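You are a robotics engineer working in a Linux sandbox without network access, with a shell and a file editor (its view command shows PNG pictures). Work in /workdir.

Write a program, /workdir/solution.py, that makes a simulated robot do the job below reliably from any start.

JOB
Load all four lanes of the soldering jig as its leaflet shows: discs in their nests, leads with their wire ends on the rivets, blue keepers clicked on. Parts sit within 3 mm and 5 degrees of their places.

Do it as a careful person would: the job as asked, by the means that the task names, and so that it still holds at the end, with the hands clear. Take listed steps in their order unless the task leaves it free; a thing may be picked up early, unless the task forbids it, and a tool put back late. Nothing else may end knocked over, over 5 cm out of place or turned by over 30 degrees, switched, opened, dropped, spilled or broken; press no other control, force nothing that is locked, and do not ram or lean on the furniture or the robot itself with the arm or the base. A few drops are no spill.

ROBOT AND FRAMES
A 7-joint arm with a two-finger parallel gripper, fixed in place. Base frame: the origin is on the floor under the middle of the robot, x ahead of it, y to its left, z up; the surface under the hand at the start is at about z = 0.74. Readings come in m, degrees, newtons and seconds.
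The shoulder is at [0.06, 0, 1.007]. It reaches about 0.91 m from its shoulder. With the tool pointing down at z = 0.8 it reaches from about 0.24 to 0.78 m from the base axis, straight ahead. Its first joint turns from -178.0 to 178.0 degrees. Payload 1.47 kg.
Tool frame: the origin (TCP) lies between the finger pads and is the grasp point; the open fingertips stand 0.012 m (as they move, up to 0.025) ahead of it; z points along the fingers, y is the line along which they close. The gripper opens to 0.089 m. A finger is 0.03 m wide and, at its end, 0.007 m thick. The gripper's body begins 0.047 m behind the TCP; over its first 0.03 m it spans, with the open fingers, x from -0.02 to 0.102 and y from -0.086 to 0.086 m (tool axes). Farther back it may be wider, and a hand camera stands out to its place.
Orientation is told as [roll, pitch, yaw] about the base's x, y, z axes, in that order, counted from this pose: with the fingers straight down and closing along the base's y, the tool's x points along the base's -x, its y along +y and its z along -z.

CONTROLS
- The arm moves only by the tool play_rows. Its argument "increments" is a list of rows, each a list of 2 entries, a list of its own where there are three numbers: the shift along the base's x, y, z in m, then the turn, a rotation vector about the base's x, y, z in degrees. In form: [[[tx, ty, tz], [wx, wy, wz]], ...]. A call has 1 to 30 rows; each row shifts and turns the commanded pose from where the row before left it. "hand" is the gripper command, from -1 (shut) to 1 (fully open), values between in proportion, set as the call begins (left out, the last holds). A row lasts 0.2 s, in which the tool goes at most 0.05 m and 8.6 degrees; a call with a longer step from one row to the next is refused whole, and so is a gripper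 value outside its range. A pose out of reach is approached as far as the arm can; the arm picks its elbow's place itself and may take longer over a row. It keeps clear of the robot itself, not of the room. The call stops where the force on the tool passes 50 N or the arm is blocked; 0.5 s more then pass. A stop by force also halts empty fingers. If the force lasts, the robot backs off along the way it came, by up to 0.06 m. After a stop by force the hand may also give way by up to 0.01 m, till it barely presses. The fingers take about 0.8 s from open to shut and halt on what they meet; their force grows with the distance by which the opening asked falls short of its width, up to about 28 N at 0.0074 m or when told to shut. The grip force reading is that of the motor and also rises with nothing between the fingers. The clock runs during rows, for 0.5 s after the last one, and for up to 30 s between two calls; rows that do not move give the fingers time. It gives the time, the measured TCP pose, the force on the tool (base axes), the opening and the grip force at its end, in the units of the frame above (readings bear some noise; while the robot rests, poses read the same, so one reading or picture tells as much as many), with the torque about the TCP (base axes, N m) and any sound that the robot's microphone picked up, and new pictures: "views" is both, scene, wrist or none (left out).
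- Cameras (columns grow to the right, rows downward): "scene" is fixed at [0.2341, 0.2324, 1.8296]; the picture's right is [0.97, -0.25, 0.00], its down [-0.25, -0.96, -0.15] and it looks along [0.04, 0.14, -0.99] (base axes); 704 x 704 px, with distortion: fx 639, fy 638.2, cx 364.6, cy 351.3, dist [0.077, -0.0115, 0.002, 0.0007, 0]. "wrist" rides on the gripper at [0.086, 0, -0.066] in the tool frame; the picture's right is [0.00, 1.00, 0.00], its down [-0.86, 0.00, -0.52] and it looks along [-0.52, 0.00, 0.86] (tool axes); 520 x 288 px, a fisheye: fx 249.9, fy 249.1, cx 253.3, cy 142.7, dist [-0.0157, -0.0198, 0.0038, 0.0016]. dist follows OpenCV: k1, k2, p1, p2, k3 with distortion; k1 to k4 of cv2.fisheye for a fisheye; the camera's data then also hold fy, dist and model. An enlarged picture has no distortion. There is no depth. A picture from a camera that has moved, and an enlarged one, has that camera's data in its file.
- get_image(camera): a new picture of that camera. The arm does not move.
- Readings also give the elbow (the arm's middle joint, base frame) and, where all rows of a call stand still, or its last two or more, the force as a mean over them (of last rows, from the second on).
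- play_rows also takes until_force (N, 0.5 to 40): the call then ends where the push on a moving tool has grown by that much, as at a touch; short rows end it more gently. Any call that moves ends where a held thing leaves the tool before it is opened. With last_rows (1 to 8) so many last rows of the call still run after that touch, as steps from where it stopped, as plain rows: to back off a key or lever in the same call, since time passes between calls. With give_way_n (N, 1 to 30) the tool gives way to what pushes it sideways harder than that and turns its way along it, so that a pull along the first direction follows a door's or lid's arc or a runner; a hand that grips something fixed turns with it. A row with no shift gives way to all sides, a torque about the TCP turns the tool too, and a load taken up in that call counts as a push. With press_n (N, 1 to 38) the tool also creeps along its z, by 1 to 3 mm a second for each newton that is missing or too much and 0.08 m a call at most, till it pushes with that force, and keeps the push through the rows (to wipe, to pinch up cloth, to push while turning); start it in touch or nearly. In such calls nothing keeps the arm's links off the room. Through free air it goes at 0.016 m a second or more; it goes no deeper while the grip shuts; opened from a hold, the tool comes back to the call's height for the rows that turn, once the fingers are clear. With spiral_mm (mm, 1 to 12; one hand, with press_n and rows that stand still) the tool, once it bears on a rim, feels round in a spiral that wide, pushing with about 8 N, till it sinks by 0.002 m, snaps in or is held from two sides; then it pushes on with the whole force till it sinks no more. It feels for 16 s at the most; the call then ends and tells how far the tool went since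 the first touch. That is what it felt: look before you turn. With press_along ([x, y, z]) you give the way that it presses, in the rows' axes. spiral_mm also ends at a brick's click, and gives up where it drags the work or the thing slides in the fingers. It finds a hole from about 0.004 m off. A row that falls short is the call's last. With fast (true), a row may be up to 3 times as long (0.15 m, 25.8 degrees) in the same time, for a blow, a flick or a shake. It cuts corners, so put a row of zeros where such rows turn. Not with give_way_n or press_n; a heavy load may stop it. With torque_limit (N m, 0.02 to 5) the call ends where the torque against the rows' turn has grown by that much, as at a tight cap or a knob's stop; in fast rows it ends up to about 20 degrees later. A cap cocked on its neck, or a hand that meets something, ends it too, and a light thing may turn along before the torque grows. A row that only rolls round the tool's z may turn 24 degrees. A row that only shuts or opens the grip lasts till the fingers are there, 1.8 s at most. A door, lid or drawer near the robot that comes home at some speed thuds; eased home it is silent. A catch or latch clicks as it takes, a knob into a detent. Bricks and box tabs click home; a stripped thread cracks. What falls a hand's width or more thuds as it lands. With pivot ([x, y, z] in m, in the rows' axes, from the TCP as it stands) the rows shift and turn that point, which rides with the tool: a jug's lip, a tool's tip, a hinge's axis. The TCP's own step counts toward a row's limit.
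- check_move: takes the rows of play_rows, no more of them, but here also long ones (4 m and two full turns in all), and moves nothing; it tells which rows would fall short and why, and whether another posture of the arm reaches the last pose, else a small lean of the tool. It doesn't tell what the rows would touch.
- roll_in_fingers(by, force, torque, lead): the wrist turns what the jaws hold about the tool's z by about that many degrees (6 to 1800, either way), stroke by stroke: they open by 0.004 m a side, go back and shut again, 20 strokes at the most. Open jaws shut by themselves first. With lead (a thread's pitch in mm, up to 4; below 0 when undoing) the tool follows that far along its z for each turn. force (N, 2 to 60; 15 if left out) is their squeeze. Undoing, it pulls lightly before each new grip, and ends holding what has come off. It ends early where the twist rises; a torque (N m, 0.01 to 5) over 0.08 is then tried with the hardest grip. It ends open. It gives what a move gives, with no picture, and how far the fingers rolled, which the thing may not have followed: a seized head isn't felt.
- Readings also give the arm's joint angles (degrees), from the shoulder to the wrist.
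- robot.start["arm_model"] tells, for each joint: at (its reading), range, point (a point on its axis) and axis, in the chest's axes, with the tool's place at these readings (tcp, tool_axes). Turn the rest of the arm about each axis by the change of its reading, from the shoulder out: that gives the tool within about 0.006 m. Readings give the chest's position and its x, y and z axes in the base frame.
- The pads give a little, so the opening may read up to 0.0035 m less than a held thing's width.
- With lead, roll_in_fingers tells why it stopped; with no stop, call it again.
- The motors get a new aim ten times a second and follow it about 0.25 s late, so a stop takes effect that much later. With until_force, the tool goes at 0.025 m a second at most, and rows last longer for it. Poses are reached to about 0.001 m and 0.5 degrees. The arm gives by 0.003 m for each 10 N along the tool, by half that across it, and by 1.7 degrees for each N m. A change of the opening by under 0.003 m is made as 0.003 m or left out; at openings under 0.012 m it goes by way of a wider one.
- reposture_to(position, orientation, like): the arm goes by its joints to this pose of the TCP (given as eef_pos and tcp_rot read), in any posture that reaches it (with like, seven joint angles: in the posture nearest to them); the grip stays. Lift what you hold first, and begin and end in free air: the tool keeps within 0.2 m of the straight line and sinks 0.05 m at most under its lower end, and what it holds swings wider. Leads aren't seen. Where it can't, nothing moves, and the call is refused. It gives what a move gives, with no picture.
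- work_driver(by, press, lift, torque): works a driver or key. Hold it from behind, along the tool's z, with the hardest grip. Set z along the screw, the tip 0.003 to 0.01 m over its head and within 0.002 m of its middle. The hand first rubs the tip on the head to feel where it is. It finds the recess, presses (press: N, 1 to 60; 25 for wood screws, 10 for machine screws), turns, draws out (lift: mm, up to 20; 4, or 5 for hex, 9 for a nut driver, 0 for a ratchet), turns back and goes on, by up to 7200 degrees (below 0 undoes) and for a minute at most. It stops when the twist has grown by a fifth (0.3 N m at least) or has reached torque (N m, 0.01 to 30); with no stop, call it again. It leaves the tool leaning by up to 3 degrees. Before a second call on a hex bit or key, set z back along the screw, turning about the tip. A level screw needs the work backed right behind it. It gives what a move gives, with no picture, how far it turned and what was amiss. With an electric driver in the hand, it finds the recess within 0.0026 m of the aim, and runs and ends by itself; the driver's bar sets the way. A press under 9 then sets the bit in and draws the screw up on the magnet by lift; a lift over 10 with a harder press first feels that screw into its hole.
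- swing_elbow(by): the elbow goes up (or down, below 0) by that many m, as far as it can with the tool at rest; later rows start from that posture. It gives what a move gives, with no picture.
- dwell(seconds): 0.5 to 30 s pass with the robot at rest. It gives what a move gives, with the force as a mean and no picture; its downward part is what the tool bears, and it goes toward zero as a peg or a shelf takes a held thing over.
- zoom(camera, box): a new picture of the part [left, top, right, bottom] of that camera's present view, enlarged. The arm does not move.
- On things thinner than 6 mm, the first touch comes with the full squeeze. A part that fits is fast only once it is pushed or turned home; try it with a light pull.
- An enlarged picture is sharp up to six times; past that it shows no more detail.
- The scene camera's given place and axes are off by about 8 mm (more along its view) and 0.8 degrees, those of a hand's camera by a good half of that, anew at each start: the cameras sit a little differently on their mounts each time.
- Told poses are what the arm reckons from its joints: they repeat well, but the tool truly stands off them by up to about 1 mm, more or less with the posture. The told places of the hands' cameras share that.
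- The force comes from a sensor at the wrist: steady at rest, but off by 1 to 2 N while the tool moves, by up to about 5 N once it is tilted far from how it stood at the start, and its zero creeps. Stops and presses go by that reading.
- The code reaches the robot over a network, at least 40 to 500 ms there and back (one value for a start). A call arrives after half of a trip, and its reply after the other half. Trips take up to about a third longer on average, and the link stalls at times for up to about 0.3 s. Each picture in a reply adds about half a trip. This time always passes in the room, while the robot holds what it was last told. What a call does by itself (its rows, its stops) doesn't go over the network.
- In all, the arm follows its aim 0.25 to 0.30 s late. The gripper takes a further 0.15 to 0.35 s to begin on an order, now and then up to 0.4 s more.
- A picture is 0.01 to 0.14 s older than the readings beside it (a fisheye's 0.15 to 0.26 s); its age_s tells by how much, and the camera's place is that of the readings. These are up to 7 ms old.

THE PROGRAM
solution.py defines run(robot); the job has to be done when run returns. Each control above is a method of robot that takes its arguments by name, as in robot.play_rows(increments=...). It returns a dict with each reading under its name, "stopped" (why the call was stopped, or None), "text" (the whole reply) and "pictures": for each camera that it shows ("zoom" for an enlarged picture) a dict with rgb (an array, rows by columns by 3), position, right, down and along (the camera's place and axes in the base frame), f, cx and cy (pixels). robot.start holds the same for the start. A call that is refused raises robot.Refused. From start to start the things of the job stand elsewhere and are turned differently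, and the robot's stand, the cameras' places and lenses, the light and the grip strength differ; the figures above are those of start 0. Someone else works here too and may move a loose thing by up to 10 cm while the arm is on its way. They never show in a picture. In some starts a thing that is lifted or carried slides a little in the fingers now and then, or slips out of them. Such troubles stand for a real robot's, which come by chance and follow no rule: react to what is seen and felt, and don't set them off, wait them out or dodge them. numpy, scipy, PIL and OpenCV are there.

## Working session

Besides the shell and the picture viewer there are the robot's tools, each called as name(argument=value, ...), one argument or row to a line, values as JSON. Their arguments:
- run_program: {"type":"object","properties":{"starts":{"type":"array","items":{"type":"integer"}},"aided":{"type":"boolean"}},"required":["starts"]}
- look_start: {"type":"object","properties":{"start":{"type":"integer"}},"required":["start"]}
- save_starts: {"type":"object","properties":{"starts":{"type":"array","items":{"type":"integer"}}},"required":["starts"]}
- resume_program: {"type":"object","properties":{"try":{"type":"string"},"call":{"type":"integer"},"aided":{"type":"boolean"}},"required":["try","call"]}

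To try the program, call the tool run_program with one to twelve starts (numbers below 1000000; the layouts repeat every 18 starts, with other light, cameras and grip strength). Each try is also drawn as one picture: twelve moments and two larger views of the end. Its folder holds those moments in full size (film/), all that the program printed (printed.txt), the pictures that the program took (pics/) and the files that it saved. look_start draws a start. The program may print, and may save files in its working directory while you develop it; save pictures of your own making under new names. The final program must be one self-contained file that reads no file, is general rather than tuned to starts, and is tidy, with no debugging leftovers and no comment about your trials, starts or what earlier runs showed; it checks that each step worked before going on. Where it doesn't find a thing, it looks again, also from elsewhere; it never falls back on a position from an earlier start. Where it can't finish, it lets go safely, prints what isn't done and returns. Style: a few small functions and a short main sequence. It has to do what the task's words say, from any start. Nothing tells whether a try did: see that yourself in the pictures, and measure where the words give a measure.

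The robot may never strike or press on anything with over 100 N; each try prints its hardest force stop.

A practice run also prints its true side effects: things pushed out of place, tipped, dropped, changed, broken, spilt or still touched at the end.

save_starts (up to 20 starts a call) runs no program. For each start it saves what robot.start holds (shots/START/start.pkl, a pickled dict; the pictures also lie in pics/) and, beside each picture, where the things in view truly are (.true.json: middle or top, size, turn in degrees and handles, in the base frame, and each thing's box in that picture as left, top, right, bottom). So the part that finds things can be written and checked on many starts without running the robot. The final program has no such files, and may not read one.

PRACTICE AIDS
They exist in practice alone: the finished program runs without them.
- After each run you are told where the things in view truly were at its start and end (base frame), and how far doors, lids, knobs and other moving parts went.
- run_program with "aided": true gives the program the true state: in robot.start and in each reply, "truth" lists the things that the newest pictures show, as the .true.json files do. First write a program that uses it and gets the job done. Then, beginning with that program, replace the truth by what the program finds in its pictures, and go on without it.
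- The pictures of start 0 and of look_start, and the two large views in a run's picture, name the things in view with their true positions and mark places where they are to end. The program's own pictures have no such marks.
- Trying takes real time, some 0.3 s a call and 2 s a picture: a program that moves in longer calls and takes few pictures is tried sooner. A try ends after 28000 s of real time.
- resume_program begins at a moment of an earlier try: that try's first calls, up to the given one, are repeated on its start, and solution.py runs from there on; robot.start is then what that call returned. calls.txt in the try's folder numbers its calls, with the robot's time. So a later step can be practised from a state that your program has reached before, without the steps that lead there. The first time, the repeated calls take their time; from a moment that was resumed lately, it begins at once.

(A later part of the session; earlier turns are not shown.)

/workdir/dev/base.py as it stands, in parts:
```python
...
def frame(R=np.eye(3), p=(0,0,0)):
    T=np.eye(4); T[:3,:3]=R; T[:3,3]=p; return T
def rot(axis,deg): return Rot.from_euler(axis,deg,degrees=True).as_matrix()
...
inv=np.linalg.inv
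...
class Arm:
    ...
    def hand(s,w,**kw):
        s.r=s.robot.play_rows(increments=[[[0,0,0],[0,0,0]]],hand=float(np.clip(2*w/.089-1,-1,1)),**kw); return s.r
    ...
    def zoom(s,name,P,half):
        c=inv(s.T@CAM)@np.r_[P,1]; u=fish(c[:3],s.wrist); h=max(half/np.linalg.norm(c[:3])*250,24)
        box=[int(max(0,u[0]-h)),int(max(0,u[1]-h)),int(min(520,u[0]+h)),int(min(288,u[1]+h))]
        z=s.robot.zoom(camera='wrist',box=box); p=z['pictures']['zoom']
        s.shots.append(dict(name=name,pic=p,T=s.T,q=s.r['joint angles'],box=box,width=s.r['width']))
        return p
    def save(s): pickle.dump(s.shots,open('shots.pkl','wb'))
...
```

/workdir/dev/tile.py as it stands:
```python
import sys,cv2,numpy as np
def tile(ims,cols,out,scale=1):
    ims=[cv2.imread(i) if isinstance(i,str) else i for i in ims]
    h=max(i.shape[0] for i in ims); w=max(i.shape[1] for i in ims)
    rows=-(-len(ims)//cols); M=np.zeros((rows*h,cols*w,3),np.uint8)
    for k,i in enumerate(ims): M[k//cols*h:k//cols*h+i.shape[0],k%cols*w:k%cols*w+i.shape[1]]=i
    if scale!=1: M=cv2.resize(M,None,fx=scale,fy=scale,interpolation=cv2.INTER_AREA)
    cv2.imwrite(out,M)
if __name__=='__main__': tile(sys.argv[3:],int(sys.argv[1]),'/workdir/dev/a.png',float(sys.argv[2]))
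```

```bash
cd /workdir && cat > dev/t1.py <<'EOF'
MM=1e-3
OUT=np.diag([1.,-1,-1])
def tipz(w): return -30+np.sqrt(55**2-(w/2-9)**2)
def chart(T):
    x,y,z=T[:3,3]-[.06,0,0]; az=np.degrees(np.arctan2(y,x)); R=rot('z',-az)@T[:3,:3]@OUT
    ax=np.cross([0,0,1.],R[:,2]); sw=ax/max(np.linalg.norm(ax),1e-9)*np.arccos(np.clip(R[2,2],-1,1)); R=Rot.from_rotvec(-sw).as_matrix()@R
    return np.array([az,np.hypot(x,y),z,sw[0],sw[1],np.degrees(np.arctan2(R[1,0],R[0,0]))])
def unchart(c):
    A=rot('z',c[0]); return frame(A@Rot.from_rotvec([c[3],c[4],0]).as_matrix()@rot('z',c[5])@OUT,A@[c[1],0,c[2]]+[.06,0,0])
class A2(Arm):
    def __init__(s,robot): super().__init__(robot); s.aim=s.T
    def follow(s,poses,step=.04,turn=7,**kw):
        rows=[];A=s.aim
        for T in poses:
            d=T[:3,3]-A[:3,3]; w=Rot.from_matrix(T[:3,:3]@A[:3,:3].T).as_rotvec(degrees=True)
            n=max(1,int(np.ceil(max(np.linalg.norm(d)/step,np.linalg.norm(w)/turn)))); rows+=[[(d/n).tolist(),(w/n).tolist()]]*n; A=T
        s.aim=A
        for i in range(0,len(rows),30):
            s.r=s.robot.play_rows(increments=rows[i:i+30],**kw)
            if s.r['stopped']: print('stopped',s.r['stopped']); s.aim=s.T; break
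        return s.r
    def travel(s,T,z=.85):
        a,b=chart(s.aim),chart(T); a2,b2=a.copy(),b.copy(); a2[2]=max(a[2],z); b2[2]=max(b[2],z)
        n=int(max(abs(a[0]-b[0])/5,abs(a[5]-b[5])/6.5,np.degrees(np.linalg.norm((a-b)[3:5]))/6,abs(a[1]-b[1])/.035))+1
        return s.follow([unchart(c) for c in np.linspace(a2,b2,n+1)]+[T])
    def say(s,tag):
        e=inv(s.aim)@s.T
        print(tag,'err',((s.T-s.aim)[:3,3]*1000).round(1),Rot.from_matrix(e[:3,:3]).as_rotvec(degrees=True).round(1),'F',s.r['ft_force'],'w',s.r['width'],s.r['grasp_force'],'q',s.r['joint angles'],[k+':'+str(v) for k,v in s.r.items() if k not in ('stopped','text','time_s','eef_pos','tcp_rot','ft_force','ft_torque','width','grasp_force','joint angles','elbow','chest position','pictures','truth','chest axes')])
    def look(s,name,P,half=.04): s.r=s.robot.dwell(seconds=.5); s.zoom(name,P,half); s.save()
def up(T,d): return frame(np.eye(3),(0,0,d))@T
def grasp(P,lean,w,depth,x0=0):
    R=rot('y',-lean)@OUT
    return frame(R,(np.array(P)-R@[x0,0,tipz(w)-depth])*MM)
JIG=frame(rot('z',.05),(.5229,.006,.7405))
def jigp(x,y,z): return JIG@frame(np.eye(3),np.array([x,y,z])*MM)
def run(robot):
    a=A2(robot)
    # lead lying across the jig -> lane y=-26 after disc
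    D=frame(rot('z',174),(.5273,-.184,.7405)); G=grasp((18.4,0,19.3),27,28,4.5,-3)
    a.hand(.046); a.travel(up(D@G,.03),.9); a.say('pre'); a.look('pre',D[:3,3])
    a.follow([D@G],step=.005); a.say('at'); a.look('at',D[:3,3])
    a.hand(.020); a.say('grip'); a.look('grip',D[:3,3])
    N=jigp(85,-78,22)
    a.travel(up(N@G,.018)); a.say('hover'); a.look('hover',N[:3,3])
    a.follow([up(N@G,-.002)],step=.002,until_force=3); a.say('down'); print(a.r['text']); a.look('down',N[:3,3])
    a.hand(.038); a.say('open'); a.follow([up(a.aim,.03)]); a.look('after',N[:3,3])
    # lead on the rest
    R=rot('z',0); L=frame(R,np.array([.509,.313,.7665])-R@[.1125,0,0]); G=grasp((80,0,0),0,9,5)
    a.hand(.026); a.travel(up(L@G,.03),.9); a.look('lpre',(L@[.08,0,0,1])[:3],.06)
    a.follow([L@G],step=.005); a.say('at'); a.hand(.001); a.say('grip'); a.look('lgrip',(L@[.08,0,0,1])[:3],.06)
    N=jigp(-185,78,30)
    a.travel(up(N@G,.022)); a.say('hover'); a.look('lhover',(N@[.1,0,0,1])[:3],.06); a.look('lhover2',(N@[.2,0,0,1])[:3],.06)
    a.follow([up(N@G,-.002)],step=.002,until_force=3); a.say('down'); a.look('ldown',(N@[.2,0,0,1])[:3],.06)
    a.hand(.024); a.follow([up(a.aim,.04)]); a.look('lafter',(N@[.2,0,0,1])[:3],.06)
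    # keeper
    yaw=128-19.4; 
    K=frame(rot('z',-160+90)@rot('y',-90),(.583+.0105*np.cos(np.radians(-70)),-.178+.0105*np.sin(np.radians(-70)),.7475))
    # keeper x is up, z is the knob direction
    R=np.array([[0,0,1.],[0,1,0],[-1,0,0]]).T; G=frame(R,(np.array([-5.5,0,25.5])-R@[0,0,tipz(16)])*MM)
    a.hand(.032); a.travel(up(K@G,.03),.88); a.look('kpre',K[:3,3]); a.follow([K@G],step=.005); a.say('at'); a.hand(.008); a.say('grip'); a.look('kgrip',K[:3,3])
    E=frame(np.eye(3),(.007,0,0)); S=frame(rot('z',180),(.62,-.26,.7405+.001))@frame(rot('y',-28))@E
    S=frame(rot('z',160),(.62,-.24,.7405))
    P=frame(rot('z',-20),(.62,-.24,.7415))@frame(rot('y',28))@inv(E)@frame(rot('z',180))
    print(P@G)
    a.travel(up(P@G,.03)); a.say('tilt'); a.follow([P@G],step=.003,until_force=3); a.say('down'); a.look('ktilt',P[:3,3]); a.hand(.03); a.look('krel',P[:3,3])
    a.follow([up(a.aim,.05)]); 
    U=frame(rot('z',-20),(.62,-.24,.7405))@inv(E); G=grasp((0,0,11.5),0,16,0)
    a.travel(up(U@G,.03)); a.look('upre',U[:3,3]); a.follow([U@G],step=.005); a.hand(.008); a.say('grip'); a.look('ugrip',U[:3,3])
    N=jigp(0,78,35)
    a.travel(up(N@G,.014)); a.say('hover'); a.look('khover',N[:3,3],.03)
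    for k in range(4):
        a.follow([up(N@G,-.008)],step=.001,until_force=6); a.say('down'); print((a.T-N@G)[:3,3]*1000); print(a.r['text']); a.look('kdown',N[:3,3],.03)
    a.hand(.03); a.follow([up(a.aim,.04)]); a.look('kafter',N[:3,3],.03)
EOF
cat dev/base.py dev/t1.py > solution.py
```

```text
(no output)
```

run_program(
  starts=[4],
  aided=true,
)

```text
start 4: the program ran to its end; ended at 126 s after 84 calls; force stops 0; side effects: none; picture: runs/008_start4/film.png
truly, at the start (base frame, m): black holder disc middle [0.523, -0.185, 0.751], turned -6.0 degrees; straight holder lead middle [0.464, 0.385, 0.757], turned -84.0 degrees; black holder disc middle [0.289, -0.143, 0.751], turned -49.0 degrees; straight holder lead middle [0.509, 0.313, 0.766], turned -90.0 degrees; black holder disc middle [0.493, -0.273, 0.751], turned -118.0 degrees; straight holder lead middle [0.466, -0.062, 0.756], turned -178.0 degrees; black holder disc middle [0.654, -0.058, 0.751], turned -112.0 degrees; straight holder lead middle [0.512, 0.182, 0.747], turned -97.0 degrees; blue keeper middle [0.371, -0.255, 0.747], turned 86.0 degrees; blue keeper middle [0.374, -0.182, 0.747], turned -99.0 degrees; blue keeper middle [0.319, -0.206, 0.747], turned -103.0 degrees; blue keeper middle [0.583, -0.178, 0.747], turned -160.0 degrees; leaflet middle [0.796, -0.039, 0.873], turned -93.0 degrees
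truly, at the end (base frame, m): black holder disc middle [0.61, -0.073, 0.773], turned 179.0 degrees; straight holder lead middle [0.464, 0.385, 0.757], turned -84.0 degrees; black holder disc middle [0.289, -0.143, 0.751], turned -49.0 degrees; straight holder lead middle [0.449, 0.083, 0.77], turned -90.0 degrees; black holder disc middle [0.493, -0.273, 0.751], turned -118.0 degrees; straight holder lead middle [0.466, -0.062, 0.756], turned -178.0 degrees; black holder disc middle [0.671, -0.032, 0.751], turned -113.0 degrees; straight holder lead middle [0.512, 0.181, 0.747], turned -97.0 degrees; blue keeper middle [0.371, -0.255, 0.747], turned 86.0 degrees; blue keeper middle [0.374, -0.182, 0.747], turned -99.0 degrees; blue keeper middle [0.319, -0.206, 0.747], turned -103.0 degrees; blue keeper middle [0.475, 0.107, 0.76], turned -2.0 degrees; lead rest middle [0.474, 0.292, 0.754], turned -90.0 degrees; leaflet middle [0.796, -0.039, 0.873], turned -93.0 degrees
, -4.1, 40.2, 13.4]
elbow: [0.1761, 0.0089, 1.281]
joints allow a turn about the tool's z of: [170.0, -220.0]
chest position: [0.0, 0.0001, 1.0071]
chest axes: [[1.0, 0.0, 0.0], [0.0, 1.0, 0.0], [0.0, 0.0, 1.0]]
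stopped in row 4: the force on the tool changed by as much as was asked; the commanded pose now lies on the row's line, as far along as the tool got
stopped stopped in row 6: the force on the tool changed by as much as was asked; the commanded pose now lies on the row's line, as far along as the tool got
down err [0. 0. 0.] [-0. -0.  0.] F [1.0, 0.4, 0.4] w 0.016 19.0 q [-0.7, 12.8, 11.3, 127.5, -4.1, 39.9, 13.4] ["joints allow a turn about the tool's z of:[170.0, -220.0]", "stopped in row 6:the force on the tool changed by as much as was asked; the commanded pose now lies on the row's line, as far along as the tool got"]
[ 0.4681  1.2    10.2091]
time_s: 117.6
eef_pos: [0.5233, 0.0852, 0.8222]
tcp_rot: [0.1, 0.2, -179.9]
ft_force: [1.0, 0.4, 0.4]
ft_torque: [-0.05, 0.12, -0.01]
width: 0.016
grasp_force: 19.0
joint angles: [-0.7, 12.8, 11.3, 127.5, -4.1, 39.9, 13.4]
elbow: [0.1749, 0.0088, 1.281]
joints allow a turn about the tool's z of: [170.0, -220.0]
chest position: [0.0, 0.0001, 1.0071]
chest axes: [[1.0, 0.0, 0.0], [0.0, 1.0, 0.0], [0.0, 0.0, 1.0]]
stopped in row 6: the force on the tool changed by as much as was asked; the commanded pose now lies on the row's line, as far along as the tool got
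stopped stopped in row 5: the force on the tool changed by as much as was asked; the commanded pose now lies on the row's line, as far along as the tool got
down err [0. 0. 0.] [-0. -0.  0.] F [1.1, 0.1, 0.7] w 0.016 19.0 q [-0.7, 12.8, 11.3, 127.5, -4.1, 39.9, 13.4] ["joints allow a turn about the tool's z of:[170.0, -220.0]", "stopped in row 5:the force on the tool changed by as much as was asked; the commanded pose now lies on the row's line, as far along as the tool got"]
[ 0.4681  1.1    10.2091]
time_s: 120.7
eef_pos: [0.5233, 0.0851, 0.8222]
tcp_rot: [0.1, 0.2, -179.9]
ft_force: [1.1, 0.1, 0.7]
ft_torque: [0.01, 0.11, 0.0]
width: 0.016
grasp_force: 19.0
joint angles: [-0.7, 12.8, 11.3, 127.5, -4.1, 39.9, 13.4]
elbow: [0.1749, 0.0088, 1.281]
joints allow a turn about the tool's z of: [170.0, -220.0]
chest position: [0.0, 0.0001, 1.0071]
chest axes: [[1.0, 0.0, 0.0], [0.0, 1.0, 0.0], [0.0, 0.0, 1.0]]
stopped in row 5: the force on the tool changed by as much as was asked; the commanded pose now lies on the row's line, as far along as the tool got
```

```bash
cd /workdir && grep -E "^(pre|at|grip|hover|down|open|tilt|stopped st)" runs/008_start4/printed.txt | cut -c1-170; cat dev/showshots.py; python3 - <<'EOF'
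import pickle,sys,cv2
sys.path.insert(0,'dev'); from tile import tile
S=pickle.load(open('runs/008_start4/shots.pkl','rb'))
ims=[]
for s in S:
    im=(255*(s['pic']['rgb'][:,:,::-1]/255.)**.7).astype('uint8').copy(); cv2.putText(im,s['name'],(5,30),0,1,(0,0,255),2); ims.append(im)
tile(ims[:24],6,'dev/a.png',.6)
EOF
```

```text
pre err [0.6 0.1 0.7] [0.1 0.  0.1] F [0.3, -0.6, 0.6] w 0.046 0.1 q [-21.5, 35.9, 3.0, 92.2, -7.6, 78.6, 170.7] ["joints allow a turn about the tool's z of:[10.0, -360.0
at err [ 0.1 -0.6 -0. ] [-0.  -0.1  0.1] F [0.5, -0.5, 1.2] w 0.046 0.0 q [-21.2, 38.7, 2.5, 93.0, -7.6, 74.9, 170.9] ["joints allow a turn about the tool's z of:[40.0, -
grip err [-0.2 -0.5 -0.2] [-0.  -0.   0.1] F [0.5, -0.1, 1.2] w 0.028 27.5 q [-21.2, 38.7, 2.5, 93.1, -7.6, 74.8, 170.9] ['mean force:[0.45, -0.25, 1.15]', "joints allow 
hover err [-0.1 -0.3 -0.3] [-0.1 -0.   0.1] F [0.8, 0.6, -0.2] w 0.028 27.3 q [-37.5, 23.0, 25.6, 128.7, -32.6, 4.9, 16.1] ["joints allow a turn about the tool's z of:[23
stopped stopped in row 11: the force on the tool changed by as much as was asked; the commanded pose now lies on the row's line, as far along as the tool got
down err [0. 0. 0.] [-0.  0.  0.] F [0.5, 0.6, 0.6] w 0.028 27.5 q [-33.3, 25.1, 20.7, 128.3, -34.8, 2.3, 18.2] ["joints allow a turn about the tool's z of:[240.0, -220.0
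open err [ 0.   0.  -0.1] [-0.  0.  0.] F [0.7, 0.5, 0.2] w 0.0376 0.1 q [-33.3, 25.1, 20.6, 128.3, -34.8, 2.3, 18.2] ['mean force:[0.75, 0.65, 0.13]', "joints allow a tu
at err [ 0.3  0.1 -0.3] [ 0.2 -0.  -0.1] F [0.4, 0.2, 0.4] w 0.0256 0.1 q [-3.9, 33.2, 43.5, 115.0, -32.4, 44.3, 58.8] ["joints allow a turn about the tool's z of:[180.0,
grip err [ 0.2  0.2 -0.3] [ 0.2 -0.  -0.1] F [0.6, 0.2, 0.6] w 0.0092 28.0 q [-3.9, 33.2, 43.5, 115.0, -32.4, 44.3, 58.8] ['mean force:[0.54, 0.11, 0.46]', "joints allow 
hover err [ 0.4 -0.   0.2] [ 0.1 -0.  -0.1] F [0.8, 0.4, -0.1] w 0.0092 27.3 q [-37.7, -4.4, 51.5, 149.2, 6.4, 33.7, 8.2] ["joints allow a turn about the tool's z of:[210
stopped stopped in row 9: the force on the tool changed by as much as was asked; the commanded pose now lies on the row's line, as far along as the tool got
down err [0. 0. 0.] [-0.  0.  0.] F [0.8, 0.3, 0.5] w 0.0092 27.5 q [-38.3, -1.2, 51.7, 149.6, 2.2, 31.2, 11.4] ["joints allow a turn about the tool's z of:[160.0, -180.0
at err [-0.9  0.8 -0.3] [ 0.1  0.3 -0.2] F [0.9, 0.0, 0.7] w 0.032 0.2 q [-45.6, 34.6, 30.2, 110.2, -25.0, 42.0, -111.1] ["joints allow a turn about the tool's z of:[340.
grip err [-0.8  0.6 -0.3] [ 0.   0.3 -0.2] F [0.8, 0.0, 0.8] w 0.016 20.0 q [-45.6, 34.6, 30.2, 110.2, -25.0, 42.0, -111.1] ['mean force:[0.86, -0.02, 0.65]', "joints all
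tilt err [-0.6  0.7 -0.4] [ 0.   0.3 -0.2] F [1.2, 1.6, -0.1] w 0.016 19.7 q [-37.7, 43.4, 13.8, 132.7, -2.8, -56.7, -10.6] ["joints allow a turn about the tool's z of:[2
down err [-0.4 -0.   0.5] [ 0.   0.4 -0.3] F [1.0, 2.2, -0.3] w 0.016 19.9 q [-37.1, 49.1, 12.9, 129.8, -3.5, -59.5, -11.1] ["joints allow a turn about the tool's z of:[2
grip err [-0.1  1.4  0.4] [ 0.   0.2 -0.2] F [0.7, 0.4, 0.7] w 0.016 18.9 q [-23.0, 38.4, -0.1, 95.1, 0.1, 46.2, -3.4] ['mean force:[0.89, 0.39, 0.77]', "joints allow a t
hover err [-0.2  1.3  0.4] [-0.2  0.  -0. ] F [1.1, 0.3, 0.3] w 0.016 19.3 q [-0.8, 12.3, 11.4, 127.2, -3.9, 40.8, 13.3] ["joints allow a turn about the tool's z of:[170.
stopped stopped in row 9: the force on the tool changed by as much as was asked; the commanded pose now lies on the row's line, as far along as the tool got
down err [0. 0. 0.] [ 0. -0. -0.] F [0.7, 0.4, 1.1] w 0.016 19.5 q [-0.8, 12.8, 11.3, 127.4, -4.1, 40.2, 13.4] ["joints allow a turn about the tool's z of:[170.0, -220.0]
stopped stopped in row 4: the force on the tool changed by as much as was asked; the commanded pose now lies on the row's line, as far along as the tool got
down err [0. 0. 0.] [ 0. -0. -0.] F [0.9, 0.1, 0.5] w 0.016 19.5 q [-0.7, 12.9, 11.3, 127.3, -4.1, 40.2, 13.4] ["joints allow a turn about the tool's z of:[170.0, -220.0]
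stopped stopped in row 6: the force on the tool changed by as much as was asked; the commanded pose now lies on the row's line, as far along as the tool got
down err [0. 0. 0.] [-0. -0.  0.] F [1.0, 0.4, 0.4] w 0.016 19.0 q [-0.7, 12.8, 11.3, 127.5, -4.1, 39.9, 13.4] ["joints allow a turn about the tool's z of:[170.0, -220.0]
stopped stopped in row 5: the force on the tool changed by as much as was asked; the commanded pose now lies on the row's line, as far along as the tool got
down err [0. 0. 0.] [-0. -0.  0.] F [1.1, 0.1, 0.7] w 0.016 19.0 q [-0.7, 12.8, 11.3, 127.5, -4.1, 39.9, 13.4] ["joints allow a turn about the tool's z of:[170.0, -220.0]
import pickle,sys,cv2
sys.path.insert(0,'/workdir/dev')
from tile import tile
S=[s for s in pickle.load(open(sys.argv[1]+'/shots.pkl','rb')) if s['name']!='wide']
ims=[]
for i in map(int,sys.argv[2:]):
    s=S[i]; im=s['pic']['rgb'][:,:,::-1].copy(); im=(255*(im/255.)**.75).astype('uint8'); cv2.putText(im,f"{i} {s['name']}",(5,20),0,.6,(0,0,255),2); ims.append(im)
tile(ims,3,'/workdir/dev/a.png')
```

View /workdir/dev/a.png

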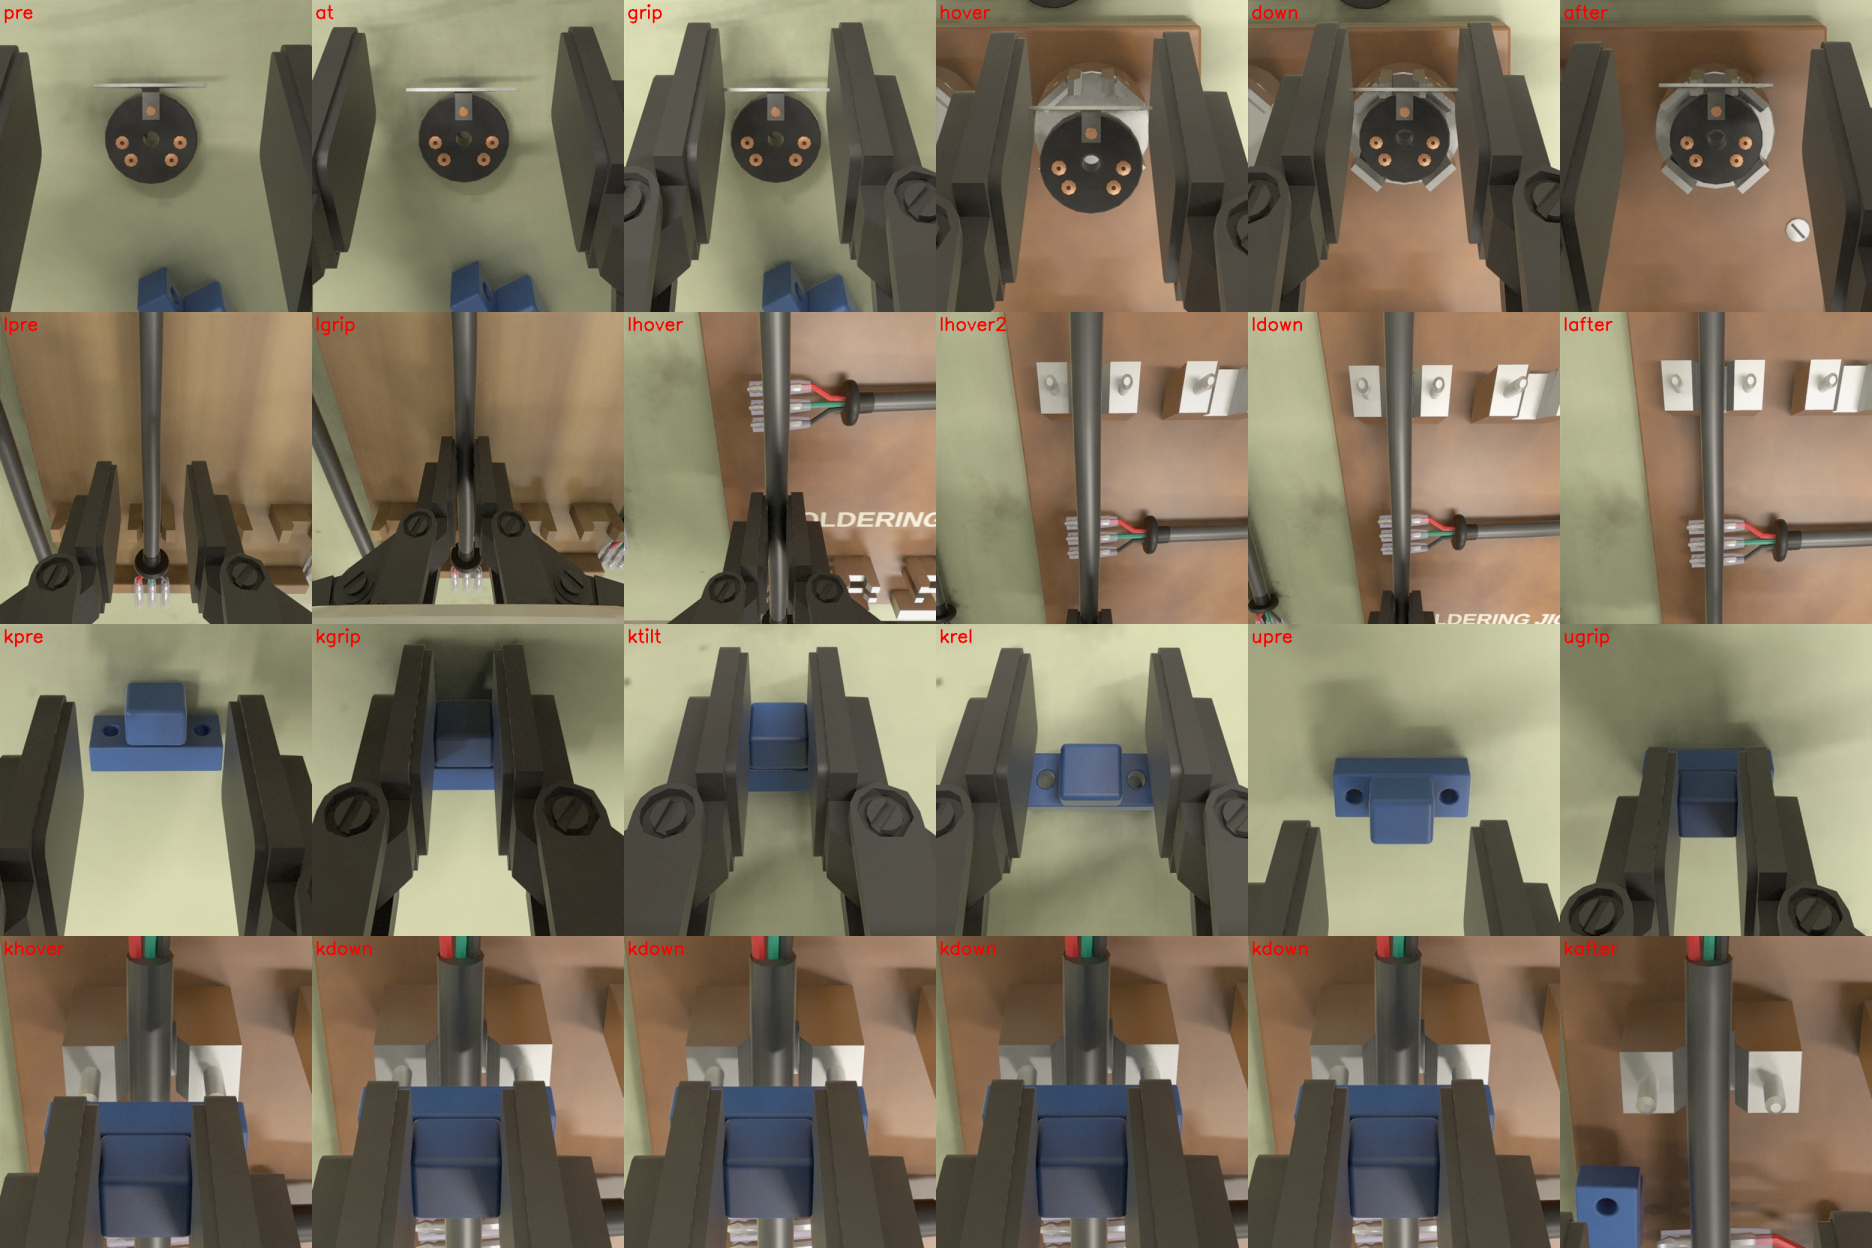

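```bash
cd /workdir && python3 - <<'EOF'
s=open('dev/t1.py').read()
head=s[:s.index('def run(robot):')]
open('dev/t0.py','w').write(head)
EOF
cat > dev/t2.py <<'EOF'
def settle(a,T,tol=.0003):
    a.follow([T]); log=[]
    for k in range(5):
        e=T[:3,3]-a.T[:3,3]; log.append((e*1000).round(1).tolist())
        if np.linalg.norm(e)<tol: break
        a.follow([frame(np.eye(3),e)@a.aim])
    return log
def brief(r): return ' | '.join(l for l in r['text'].split('\n') if not l.startswith(('joint','elbow','chest','tcp_rot','eef','time')))
def run(robot):
    a=A2(robot)
    K=frame(rot('z',-160+90)@rot('y',-90),(.583+.0105*np.cos(np.radians(-70)),-.178+.0105*np.sin(np.radians(-70)),.7475))
    R=np.array([[0,0,1.],[0,1,0],[-1,0,0]]).T; G=frame(R,(np.array([-5.5,0,25.5])-R@[0,0,tipz(16)])*MM)
    a.hand(.032); a.travel(up(K@G,.03),.88); a.follow([K@G],step=.005); a.hand(0); a.say('grip')
    E=frame(np.eye(3),(.007,0,0))
    P=frame(rot('z',-20),(.62,-.24,.7415))@frame(rot('y',28))@inv(E)@frame(rot('z',180))
    a.travel(up(P@G,.03)); a.follow([P@G],step=.003,until_force=3); a.hand(.03); a.follow([up(a.aim,.05)]); 
    U=frame(rot('z',-20),(.62,-.24,.7405))@inv(E); G=grasp((0,0,11.5),0,16,0,7)
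    a.travel(up(U@G,.03)); a.follow([U@G],step=.005); a.hand(0); a.say('grip'); a.look('ugrip',U[:3,3])
    N=jigp(0,78,35)
    a.travel(up(N@G,.013)); print(settle(a,up(N@G,.013))); a.look('khover',N[:3,3],.03)
    for dx,dy in [(x,0) for x in (-3,-2,-1,0,1,2,3)]+[(0,y) for y in (-2,-1,1,2)]:
        H=frame(np.eye(3),(dx*MM,dy*MM,.013))@N@G; log=settle(a,H)
        a.follow([up(a.aim,-.008)],step=.001,until_force=4); print(dx,dy,log,((a.T-N@G)[:3,3]*1000).round(1),a.r['ft_force'])
        a.follow([up(a.aim,.006)],step=.003)
    a.look('khover',N[:3,3],.03)
    H=frame(np.eye(3),(2*MM,2*MM,.011))@N@G; settle(a,H)
    a.r=robot.play_rows(increments=[[[0,0,0],[0,0,0]]]*5,press_n=15,spiral_mm=4); print(brief(a.r),((a.T-N@G)[:3,3]*1000).round(1)); a.aim=a.T; a.look('spiral',N[:3,3],.03)
    a.r=robot.play_rows(increments=[[[0,0,0],[0,0,0]]]*8,press_n=30); print(brief(a.r),((a.T-N@G)[:3,3]*1000).round(1),a.r.keys()); a.aim=a.T; a.look('press',N[:3,3],.03)
    a.follow([up(a.aim,.01)],step=.001,until_force=3); print(brief(a.r),((a.T-N@G)[:3,3]*1000).round(1))
    a.hand(.03); a.follow([up(a.aim,.04)]); a.look('kafter',N[:3,3],.03)
EOF
cat dev/base.py dev/t0.py dev/t2.py > solution.py
```

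```text
(no output)
```

run_program(
  starts=[4],
  aided=true,
)

```text
start 4: the program ran to its end; ended at 167 s after 125 calls; force stops 0; side effects: none; picture: runs/009_start4/film.png
truly, at the start (base frame, m): black holder disc middle [0.523, -0.185, 0.751], turned -6.0 degrees; straight holder lead middle [0.464, 0.385, 0.757], turned -84.0 degrees; black holder disc middle [0.289, -0.143, 0.751], turned -49.0 degrees; straight holder lead middle [0.509, 0.313, 0.766], turned -90.0 degrees; black holder disc middle [0.493, -0.273, 0.751], turned -118.0 degrees; straight holder lead middle [0.466, -0.062, 0.756], turned -178.0 degrees; black holder disc middle [0.654, -0.058, 0.751], turned -112.0 degrees; straight holder lead middle [0.512, 0.182, 0.747], turned -97.0 degrees; blue keeper middle [0.371, -0.255, 0.747], turned 86.0 degrees; blue keeper middle [0.374, -0.182, 0.747], turned -99.0 degrees; blue keeper middle [0.319, -0.206, 0.747], turned -103.0 degrees; blue keeper middle [0.583, -0.178, 0.747], turned -160.0 degrees; leaflet middle [0.796, -0.039, 0.873], turned -93.0 degrees
truly, at the end (base frame, m): black holder disc middle [0.523, -0.185, 0.751], turned -6.0 degrees; straight holder lead middle [0.464, 0.385, 0.757], turned -84.0 degrees; black holder disc middle [0.289, -0.143, 0.751], turned -49.0 degrees; straight holder lead middle [0.509, 0.313, 0.766], turned -90.0 degrees; black holder disc middle [0.493, -0.273, 0.751], turned -118.0 degrees; straight holder lead middle [0.466, -0.062, 0.756], turned -178.0 degrees; black holder disc middle [0.654, -0.058, 0.751], turned -112.0 degrees; straight holder lead middle [0.512, 0.182, 0.747], turned -97.0 degrees; blue keeper middle [0.371, -0.255,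 0.747], turned 86.0 degrees; blue keeper middle [0.374, -0.182, 0.747], turned -99.0 degrees; blue keeper middle [0.319, -0.206, 0.747], turned -103.0 degrees; blue keeper middle [0.522, 0.083, 0.787], turned 90.0 degrees; lead rest middle [0.474, 0.292, 0.754], turned -90.0 degrees; leaflet middle [0.796, -0.039, 0.873], turned -93.0 degrees
 row's line, as far along as the tool got
3 0 [[0.5, 0.4, -0.0], [0.6, 0.3, 0.2], [-0.8, -0.8, 0.2], [0.4, 0.5, -0.7], [-0.7, 0.7, 0.5]] [2.7 0.8 8. ] [0.4, 0.3, 0.9]
stopped stopped in row 9: the force on the tool changed by as much as was asked; the commanded pose now lies on the row's line, as far along as the tool got
0 -2 [[0.5, -0.2, 0.1], [-0.7, -0.1, -0.1], [0.5, -0.3, -0.0], [-0.2, 1.1, 0.1], [0.1, -0.1, -0.0]] [ 0.2 -1.8  8.3] [0.5, 0.2, 0.8]
stopped stopped in row 9: the force on the tool changed by as much as was asked; the commanded pose now lies on the row's line, as far along as the tool got
0 -1 [[0.6, -0.6, -0.2], [-0.5, 0.9, 0.3], [0.6, -0.6, -0.4], [-0.6, -0.5, 0.4], [0.0, 0.7, -0.3]] [ 0.3 -0.4  8.3] [1.0, 0.2, 0.5]
stopped stopped in row 8: the force on the tool changed by as much as was asked; the commanded pose now lies on the row's line, as far along as the tool got
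0 1 [[0.5, 0.5, -0.3], [0.2, -0.6, -0.3], [0.5, 0.2, 0.8], [-0.5, 0.4, -0.4], [-0.5, 0.3, -0.3]] [0.4 1.2 8.6] [0.9, 0.3, 0.5]
stopped stopped in row 9: the force on the tool changed by as much as was asked; the commanded pose now lies on the row's line, as far along as the tool got
0 2 [[0.2, -0.0, 0.3], [0.4, -0.1, 0.2], [0.4, -0.1, 0.2], [0.4, -0.1, 0.2], [-0.8, 0.3, -0.9]] [0.4 2.3 8.6] [0.7, 0.1, 0.6]
ft_force: [0.2, -0.2, 2.6] | mean force: [-0.92, -1.37, 7.51] | ft_torque: [-0.02, 0.12, 0.0] | width: 0.016 | grasp_force: 28.0 | the tool went since the first touch: [-0.0009, -0.0004, -0.0082] | stopped in row 5: it sank and bears again, or is held from two sides; the commanded pose is now the measured one [ 1.6  0.5 -0.4]
ft_force: [-12.0, -2.9, 27.2] | mean force: [-11.87, -2.47, 25.59] | ft_torque: [0.21, 0.36, -0.02] | width: 0.016 | grasp_force: 27.5 | heard: snap [ 1.9  0.5 -1.6] dict_keys(['stopped', 'text', 'time_s', 'eef_pos', 'tcp_rot', 'ft_force', 'mean force', 'ft_torque', 'width', 'grasp_force', 'joint angles', 'elbow', "joints allow a turn about the tool's z of", 'chest position', 'chest axes', 'heard', 'truth', 'pictures'])
stopped stopped in row 1: the force on the tool changed by as much as was asked; the commanded pose now lies on the row's line, as far along as the tool got
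ft_force: [-0.9, -0.1, 4.9] | ft_torque: [-0.03, 0.16, -0.01] | width: 0.016 | grasp_force: 27.5 | heard: pop | stopped in row 1: the force on the tool changed by as much as was asked; the commanded pose now lies on the row's line, as far along as the tool got [ 2.3  0.1 -0.4]
```

```bash
cd /workdir && d=$(ls -d runs/*/ | tail -1) && grep -v "^stopped stopped" $d/printed.txt | cut -c1-600; cat > dev/sheet.py <<'EOF'
import pickle,sys,cv2,glob
sys.path.insert(0,'/workdir/dev'); from tile import tile
S=pickle.load(open(sorted(glob.glob('/workdir/runs/*/shots.pkl'))[-1],'rb'))
ims=[]
for s in S:
    im=(255*(s['pic']['rgb'][:,:,::-1]/255.)**.7).astype('uint8').copy(); cv2.putText(im,s['name'],(5,30),0,1,(0,0,255),2); ims.append(im)
tile(ims,int(sys.argv[1]),'/workdir/dev/a.png',float(sys.argv[2]))
EOF
python3 dev/sheet.py 3 .8
```

```text
grip err [ 1.8  0.2 -1. ] [ 0.  -0.1  0.1] F [0.4, 0.3, 1.2] w 0.016 28.1 q [-31.9, 31.7, 15.3, 110.6, -12.8, 39.3, -118.7] ['mean force:[0.34, 0.34, 0.84]', "joints allow a turn about the tool's z of:[340.0, -80.0]"]
grip err [ 1.8  0.3 -1.2] [ 0.   0.  -0.1] F [0.8, 0.6, 0.3] w 0.016 27.6 q [-7.1, 39.6, -19.1, 96.0, 16.6, 47.1, -13.6] ['mean force:[0.92, 0.48, 0.42]', "joints allow a turn about the tool's z of:[210.0, -200.0]"]
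[[-1.7, -0.6, 1.7], [0.1, 0.5, 0.2], [0.0, -0.5, -0.8], [0.2, 0.8, 0.5], [0.0, -0.5, -0.4]]
-3 0 [[-1.8, -0.5, 1.8], [0.2, -0.0, -0.5], [0.1, -0.1, -0.5], [-0.1, -0.1, 0.6], [-0.1, -0.1, 0.5]] [-3.6 -0.7  8.4] [0.6, 0.0, 0.3]
-2 0 [[-0.5, 0.2, 0.6], [0.6, -0.2, -0.7], [-0.6, 0.1, 0.3], [-0.2, -0.1, -0.6], [0.4, -0.5, 0.7]] [-2.1  0.   8.6] [0.5, 0.1, 1.0]
-1 0 [[0.1, 0.2, 0.3], [0.2, 0.1, 0.2], [0.2, 0.1, 0.2], [-1.0, -0.6, -0.0], [0.5, 0.3, -0.7]] [-0.6  0.2  8.5] [0.3, -0.1, 0.9]
0 0 [[-0.2, 0.4, 0.4], [0.0, 0.3, 0.3], [1.2, -0.0, -0.8], [-0.2, -0.6, 0.3], [-0.8, 0.6, -0.4]] [-0.   0.7  8.4] [0.5, 0.8, 1.3]
1 0 [[0.5, 0.4, -0.0], [0.0, -0.8, -0.3], [-0.5, 0.7, -0.0], [0.7, 0.4, -0.0], [0.3, -0.6, -0.0]] [ 1.8 -0.3  5. ] [0.6, 0.2, 0.7]
2 0 [[0.1, 0.1, 0.2]] [ 1.4 -0.2  4.8] [1.4, 0.1, 0.0]
3 0 [[0.5, 0.4, -0.0], [0.6, 0.3, 0.2], [-0.8, -0.8, 0.2], [0.4, 0.5, -0.7], [-0.7, 0.7, 0.5]] [2.7 0.8 8. ] [0.4, 0.3, 0.9]
0 -2 [[0.5, -0.2, 0.1], [-0.7, -0.1, -0.1], [0.5, -0.3, -0.0], [-0.2, 1.1, 0.1], [0.1, -0.1, -0.0]] [ 0.2 -1.8  8.3] [0.5, 0.2, 0.8]
0 -1 [[0.6, -0.6, -0.2], [-0.5, 0.9, 0.3], [0.6, -0.6, -0.4], [-0.6, -0.5, 0.4], [0.0, 0.7, -0.3]] [ 0.3 -0.4  8.3] [1.0, 0.2, 0.5]
0 1 [[0.5, 0.5, -0.3], [0.2, -0.6, -0.3], [0.5, 0.2, 0.8], [-0.5, 0.4, -0.4], [-0.5, 0.3, -0.3]] [0.4 1.2 8.6] [0.9, 0.3, 0.5]
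0 2 [[0.2, -0.0, 0.3], [0.4, -0.1, 0.2], [0.4, -0.1, 0.2], [0.4, -0.1, 0.2], [-0.8, 0.3, -0.9]] [0.4 2.3 8.6] [0.7, 0.1, 0.6]
ft_force: [0.2, -0.2, 2.6] | mean force: [-0.92, -1.37, 7.51] | ft_torque: [-0.02, 0.12, 0.0] | width: 0.016 | grasp_force: 28.0 | the tool went since the first touch: [-0.0009, -0.0004, -0.0082] | stopped in row 5: it sank and bears again, or is held from two sides; the commanded pose is now the measured one [ 1.6  0.5 -0.4]
ft_force: [-12.0, -2.9, 27.2] | mean force: [-11.87, -2.47, 25.59] | ft_torque: [0.21, 0.36, -0.02] | width: 0.016 | grasp_force: 27.5 | heard: snap [ 1.9  0.5 -1.6] dict_keys(['stopped', 'text', 'time_s', 'eef_pos', 'tcp_rot', 'ft_force', 'mean force', 'ft_torque', 'width', 'grasp_force', 'joint angles', 'elbow', "joints allow a turn about the tool's z of", 'chest position', 'chest axes', 'heard', 'truth', 'pictures'])
ft_force: [-0.9, -0.1, 4.9] | ft_torque: [-0.03, 0.16, -0.01] | width: 0.016 | grasp_force: 27.5 | heard: pop | stopped in row 1: the force on the tool changed by as much as was asked; the commanded pose now lies on the row's line, as far along as the tool got [ 2.3  0.1 -0.4]
```

View /workdir/dev/a.png

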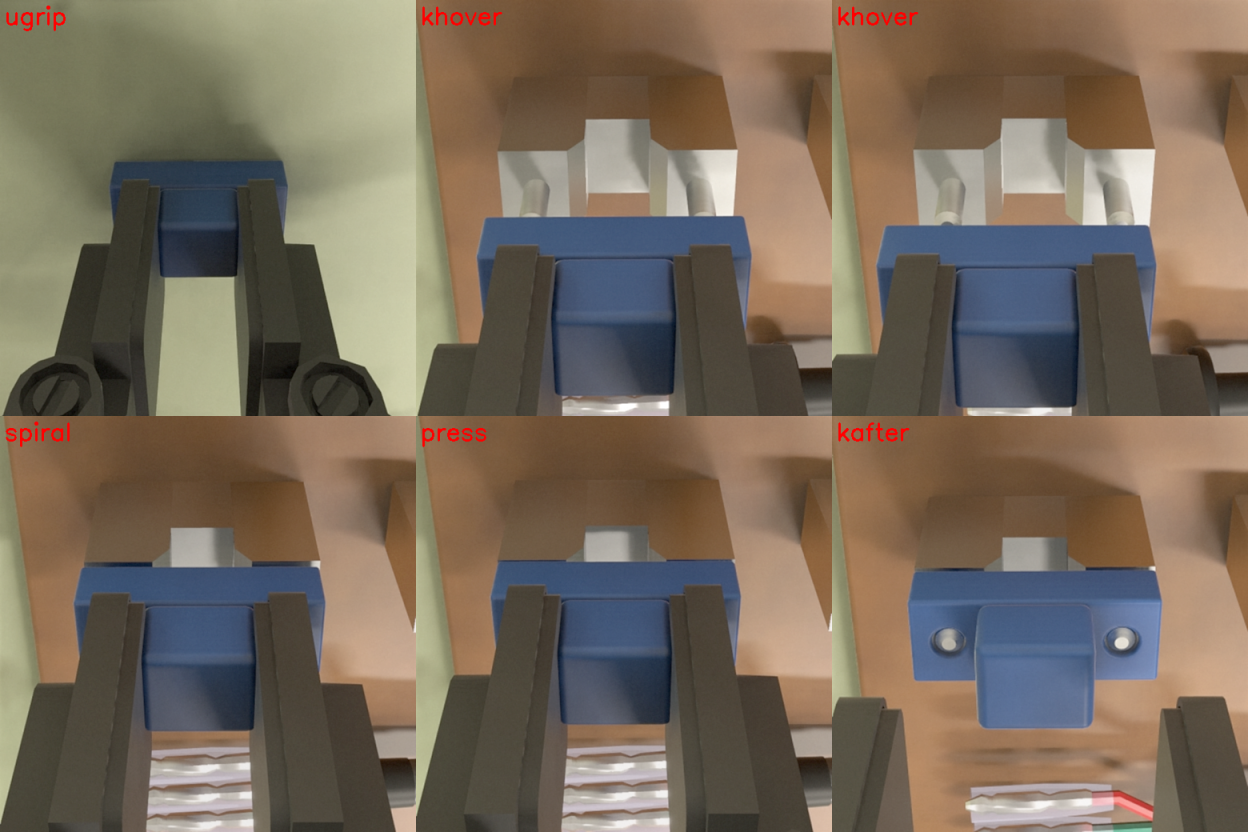

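```bash
cd /workdir
cat > dev/stats2.py <<'EOF'
import json,pickle,numpy as np
for s in range(36):
    st=pickle.load(open(f'shots/{s}/start.pkl','rb')); c=st['pictures']['scene']; P=c['position']+c['along']*(.74-c['position'][2])/c['along'][2]
    T=json.load(open(f'shots/{s}/pics/000_scene.true.json'))['things']
    lf=[t for t in T if t['name']=='leaflet']
    pol=lambda p:'%.2f/%d'%(np.hypot(p[0]-.06,p[1]),np.degrees(np.arctan2(p[1],p[0]-.06)))
    parts=np.array([t['centre'] for t in T if t['name'].split()[-1] in('disc','keeper','lead')])
    az=np.degrees(np.arctan2(parts[:,1],parts[:,0]-.06))
    print(s,'hit',pol(P),'az',az.min().round(),az.max().round(),'leaflet',[(pol(t['centre']),t['size'],t['yaw']) for t in lf],'tcp',pol(st['eef_pos']),st['eef_pos'][2],st['tcp_rot'],np.round(st['joint angles']).astype(int).tolist() if s<18 else '')
EOF
python3 dev/stats2.py
```

```text
0 hit 0.44/61 az 23.0 83.0 leaflet [] tcp 0.43/59 1.0388 [-0.1, 0.2, -0.2] [59, -10, 0, 116, 0, 74, -121]
1 hit 0.50/50 az 18.0 79.0 leaflet [] tcp 0.40/-7 1.0631 [0.0, -0.1, 0.0] [-94, -46, 60, 114, 39, 93, 138]
2 hit 0.41/44 az 5.0 82.0 leaflet [('0.80/51', [0.42, 0.193, 0.265], -47.0)] tcp 0.49/51 1.0904 [0.0, 0.0, -0.1] [52, 4, 0, 93, 0, 84, -128]
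3 hit 0.33/-4 az -61.0 36.0 leaflet [] tcp 0.35/5 1.0935 [0.0, 0.1, 0.0] [80, -46, -48, 117, -32, 97, -142]
4 hit 0.42/7 az -39.0 44.0 leaflet [('0.74/-3', [0.42, 0.193, 0.265], -93.0)] tcp 0.46/-23 1.0767 [-0.1, -0.1, 0.2] [-26, -4, 2, 103, 0, 80, 156]
5 hit 0.45/44 az 9.0 60.0 leaflet [] tcp 0.41/58 1.0926 [0.1, 0.0, 0.0] [58, -13, 1, 110, 0, 83, -122]
6 hit 0.50/33 az 8.0 79.0 leaflet [] tcp 0.38/-3 1.098 [0.0, 0.1, -0.2] [78, -42, -54, 111, -33, 96, -152]
7 hit 0.38/-14 az -53.0 38.0 leaflet [('0.69/3', [0.42, 0.193, 0.265], -89.0)] tcp 0.41/-16 0.996 [0.0, -0.1, 0.0] [-43, -15, 24, 126, 6, 67, 158]
8 hit 0.57/41 az 20.0 76.0 leaflet [] tcp 0.34/20 1.094 [0.0, 0.0, 0.0] [69, -36, -34, 121, -19, 90, -139]
9 hit 0.61/60 az 22.0 83.0 leaflet [] tcp 0.40/53 1.0324 [0.0, 0.0, 0.0] [53, -15, 1, 122, 0, 73, -127]
10 hit 0.44/3 az -45.0 42.0 leaflet [] tcp 0.49/-38 1.0086 [0.0, 0.0, 0.1] [-58, 2, 20, 108, -1, 70, 142]
11 hit 0.49/52 az 22.0 84.0 leaflet [] tcp 0.42/91 1.02 [0.0, 0.0, 0.0] [91, -12, 1, 121, 0, 71, -89]
12 hit 0.42/-15 az -49.0 31.0 leaflet [] tcp 0.35/19 1.0423 [-0.1, -0.2, 0.1] [66, -33, -36, 128, -19, 80, -142]
13 hit 0.31/-5 az -54.0 40.0 leaflet [('0.73/-8', [0.42, 0.193, 0.265], -94.0)] tcp 0.37/5 1.0677 [0.1, -0.1, 0.0] [81, -45, -51, 120, -34, 92, -142]
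14 hit 0.38/52 az 10.0 86.0 leaflet [] tcp 0.38/6 1.0679 [0.0, 0.0, 0.0] [83, -42, -54, 117, -32, 90, -143]
15 hit 0.53/39 az 6.0 72.0 leaflet [('0.89/38', [0.42, 0.193, 0.265], -45.0)] tcp 0.49/39 1.0344 [0.0, 0.0, 0.0] [36, 1, 3, 104, 0, 74, -141]
16 hit 0.39/56 az 14.0 82.0 leaflet [('0.83/52', [0.42, 0.193, 0.265], -48.0)] tcp 0.49/67 1.0497 [0.0, 0.0, 0.0] [65, 2, 3, 101, 0, 77, -112]
17 hit 0.50/57 az 21.0 85.0 leaflet [] tcp 0.35/74 1.0895 [0.0, 0.0, 0.0] [72, -25, 2, 121, 1, 84, -107]
18 hit 0.51/55 az 23.0 83.0 leaflet [] tcp 0.39/2 1.0861 [0.0, 0.0, 0.0] 
19 hit 0.49/46 az 18.0 79.0 leaflet [] tcp 0.40/14 0.996 [0.0, 0.0, 0.0] 
20 hit 0.42/44 az 5.0 82.0 leaflet [('0.80/51', [0.42, 0.193, 0.265], -47.0)] tcp 0.47/47 1.0305 [0.0, 0.0, 0.0] 
21 hit 0.36/-1 az -61.0 36.0 leaflet [('0.73/-12', [0.42, 0.193, 0.265], -93.0)] tcp 0.48/-37 1.0297 [0.0, -0.1, 0.1] 
22 hit 0.41/0 az -39.0 44.0 leaflet [] tcp 0.48/31 1.0944 [-0.1, 0.1, 0.0] 
23 hit 0.50/32 az 9.0 60.0 leaflet [] tcp 0.40/-2 1.0165 [0.0, 0.1, 0.1] 
24 hit 0.50/34 az 8.0 79.0 leaflet [('0.82/53', [0.42, 0.193, 0.265], -33.0)] tcp 0.46/67 1.0548 [0.0, 0.0, 0.0] 
25 hit 0.37/1 az -53.0 38.0 leaflet [] tcp 0.41/-29 1.0388 [0.0, 0.0, 0.0] 
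26 hit 0.60/51 az 20.0 76.0 leaflet [] tcp 0.43/24 1.0308 [0.0, 0.0, 0.0] 
27 hit 0.57/46 az 22.0 83.0 leaflet [] tcp 0.47/68 1.0838 [0.0, 0.0, 0.0] 
28 hit 0.43/4 az -45.0 42.0 leaflet [('0.72/-2', [0.42, 0.193, 0.265], -88.0)] tcp 0.42/-24 1.0446 [-0.1, 0.0, 0.1] 
29 hit 0.59/47 az 22.0 84.0 leaflet [('0.84/55', [0.42, 0.193, 0.265], -41.0)] tcp 0.49/39 1.0113 [0.0, 0.0, 0.0] 
30 hit 0.41/-16 az -49.0 31.0 leaflet [] tcp 0.40/-51 1.0341 [0.0, 0.0, 0.1] 
31 hit 0.38/0 az -54.0 40.0 leaflet [] tcp 0.49/-45 1.0344 [0.0, 0.0, 0.0] 
32 hit 0.36/49 az 10.0 86.0 leaflet [] tcp 0.41/20 1.0007 [0.0, 0.0, 0.0] 
33 hit 0.49/34 az 6.0 72.0 leaflet [] tcp 0.35/4 1.0518 [0.1, 0.0, -0.1] 
34 hit 0.39/55 az 14.0 82.0 leaflet [] tcp 0.36/58 1.0482 [0.0, -0.1, 0.0] 
35 hit 0.58/56 az 21.0 85.0 leaflet [] tcp 0.31/31 1.0874 [0.0, 0.0, 0.0] 
```

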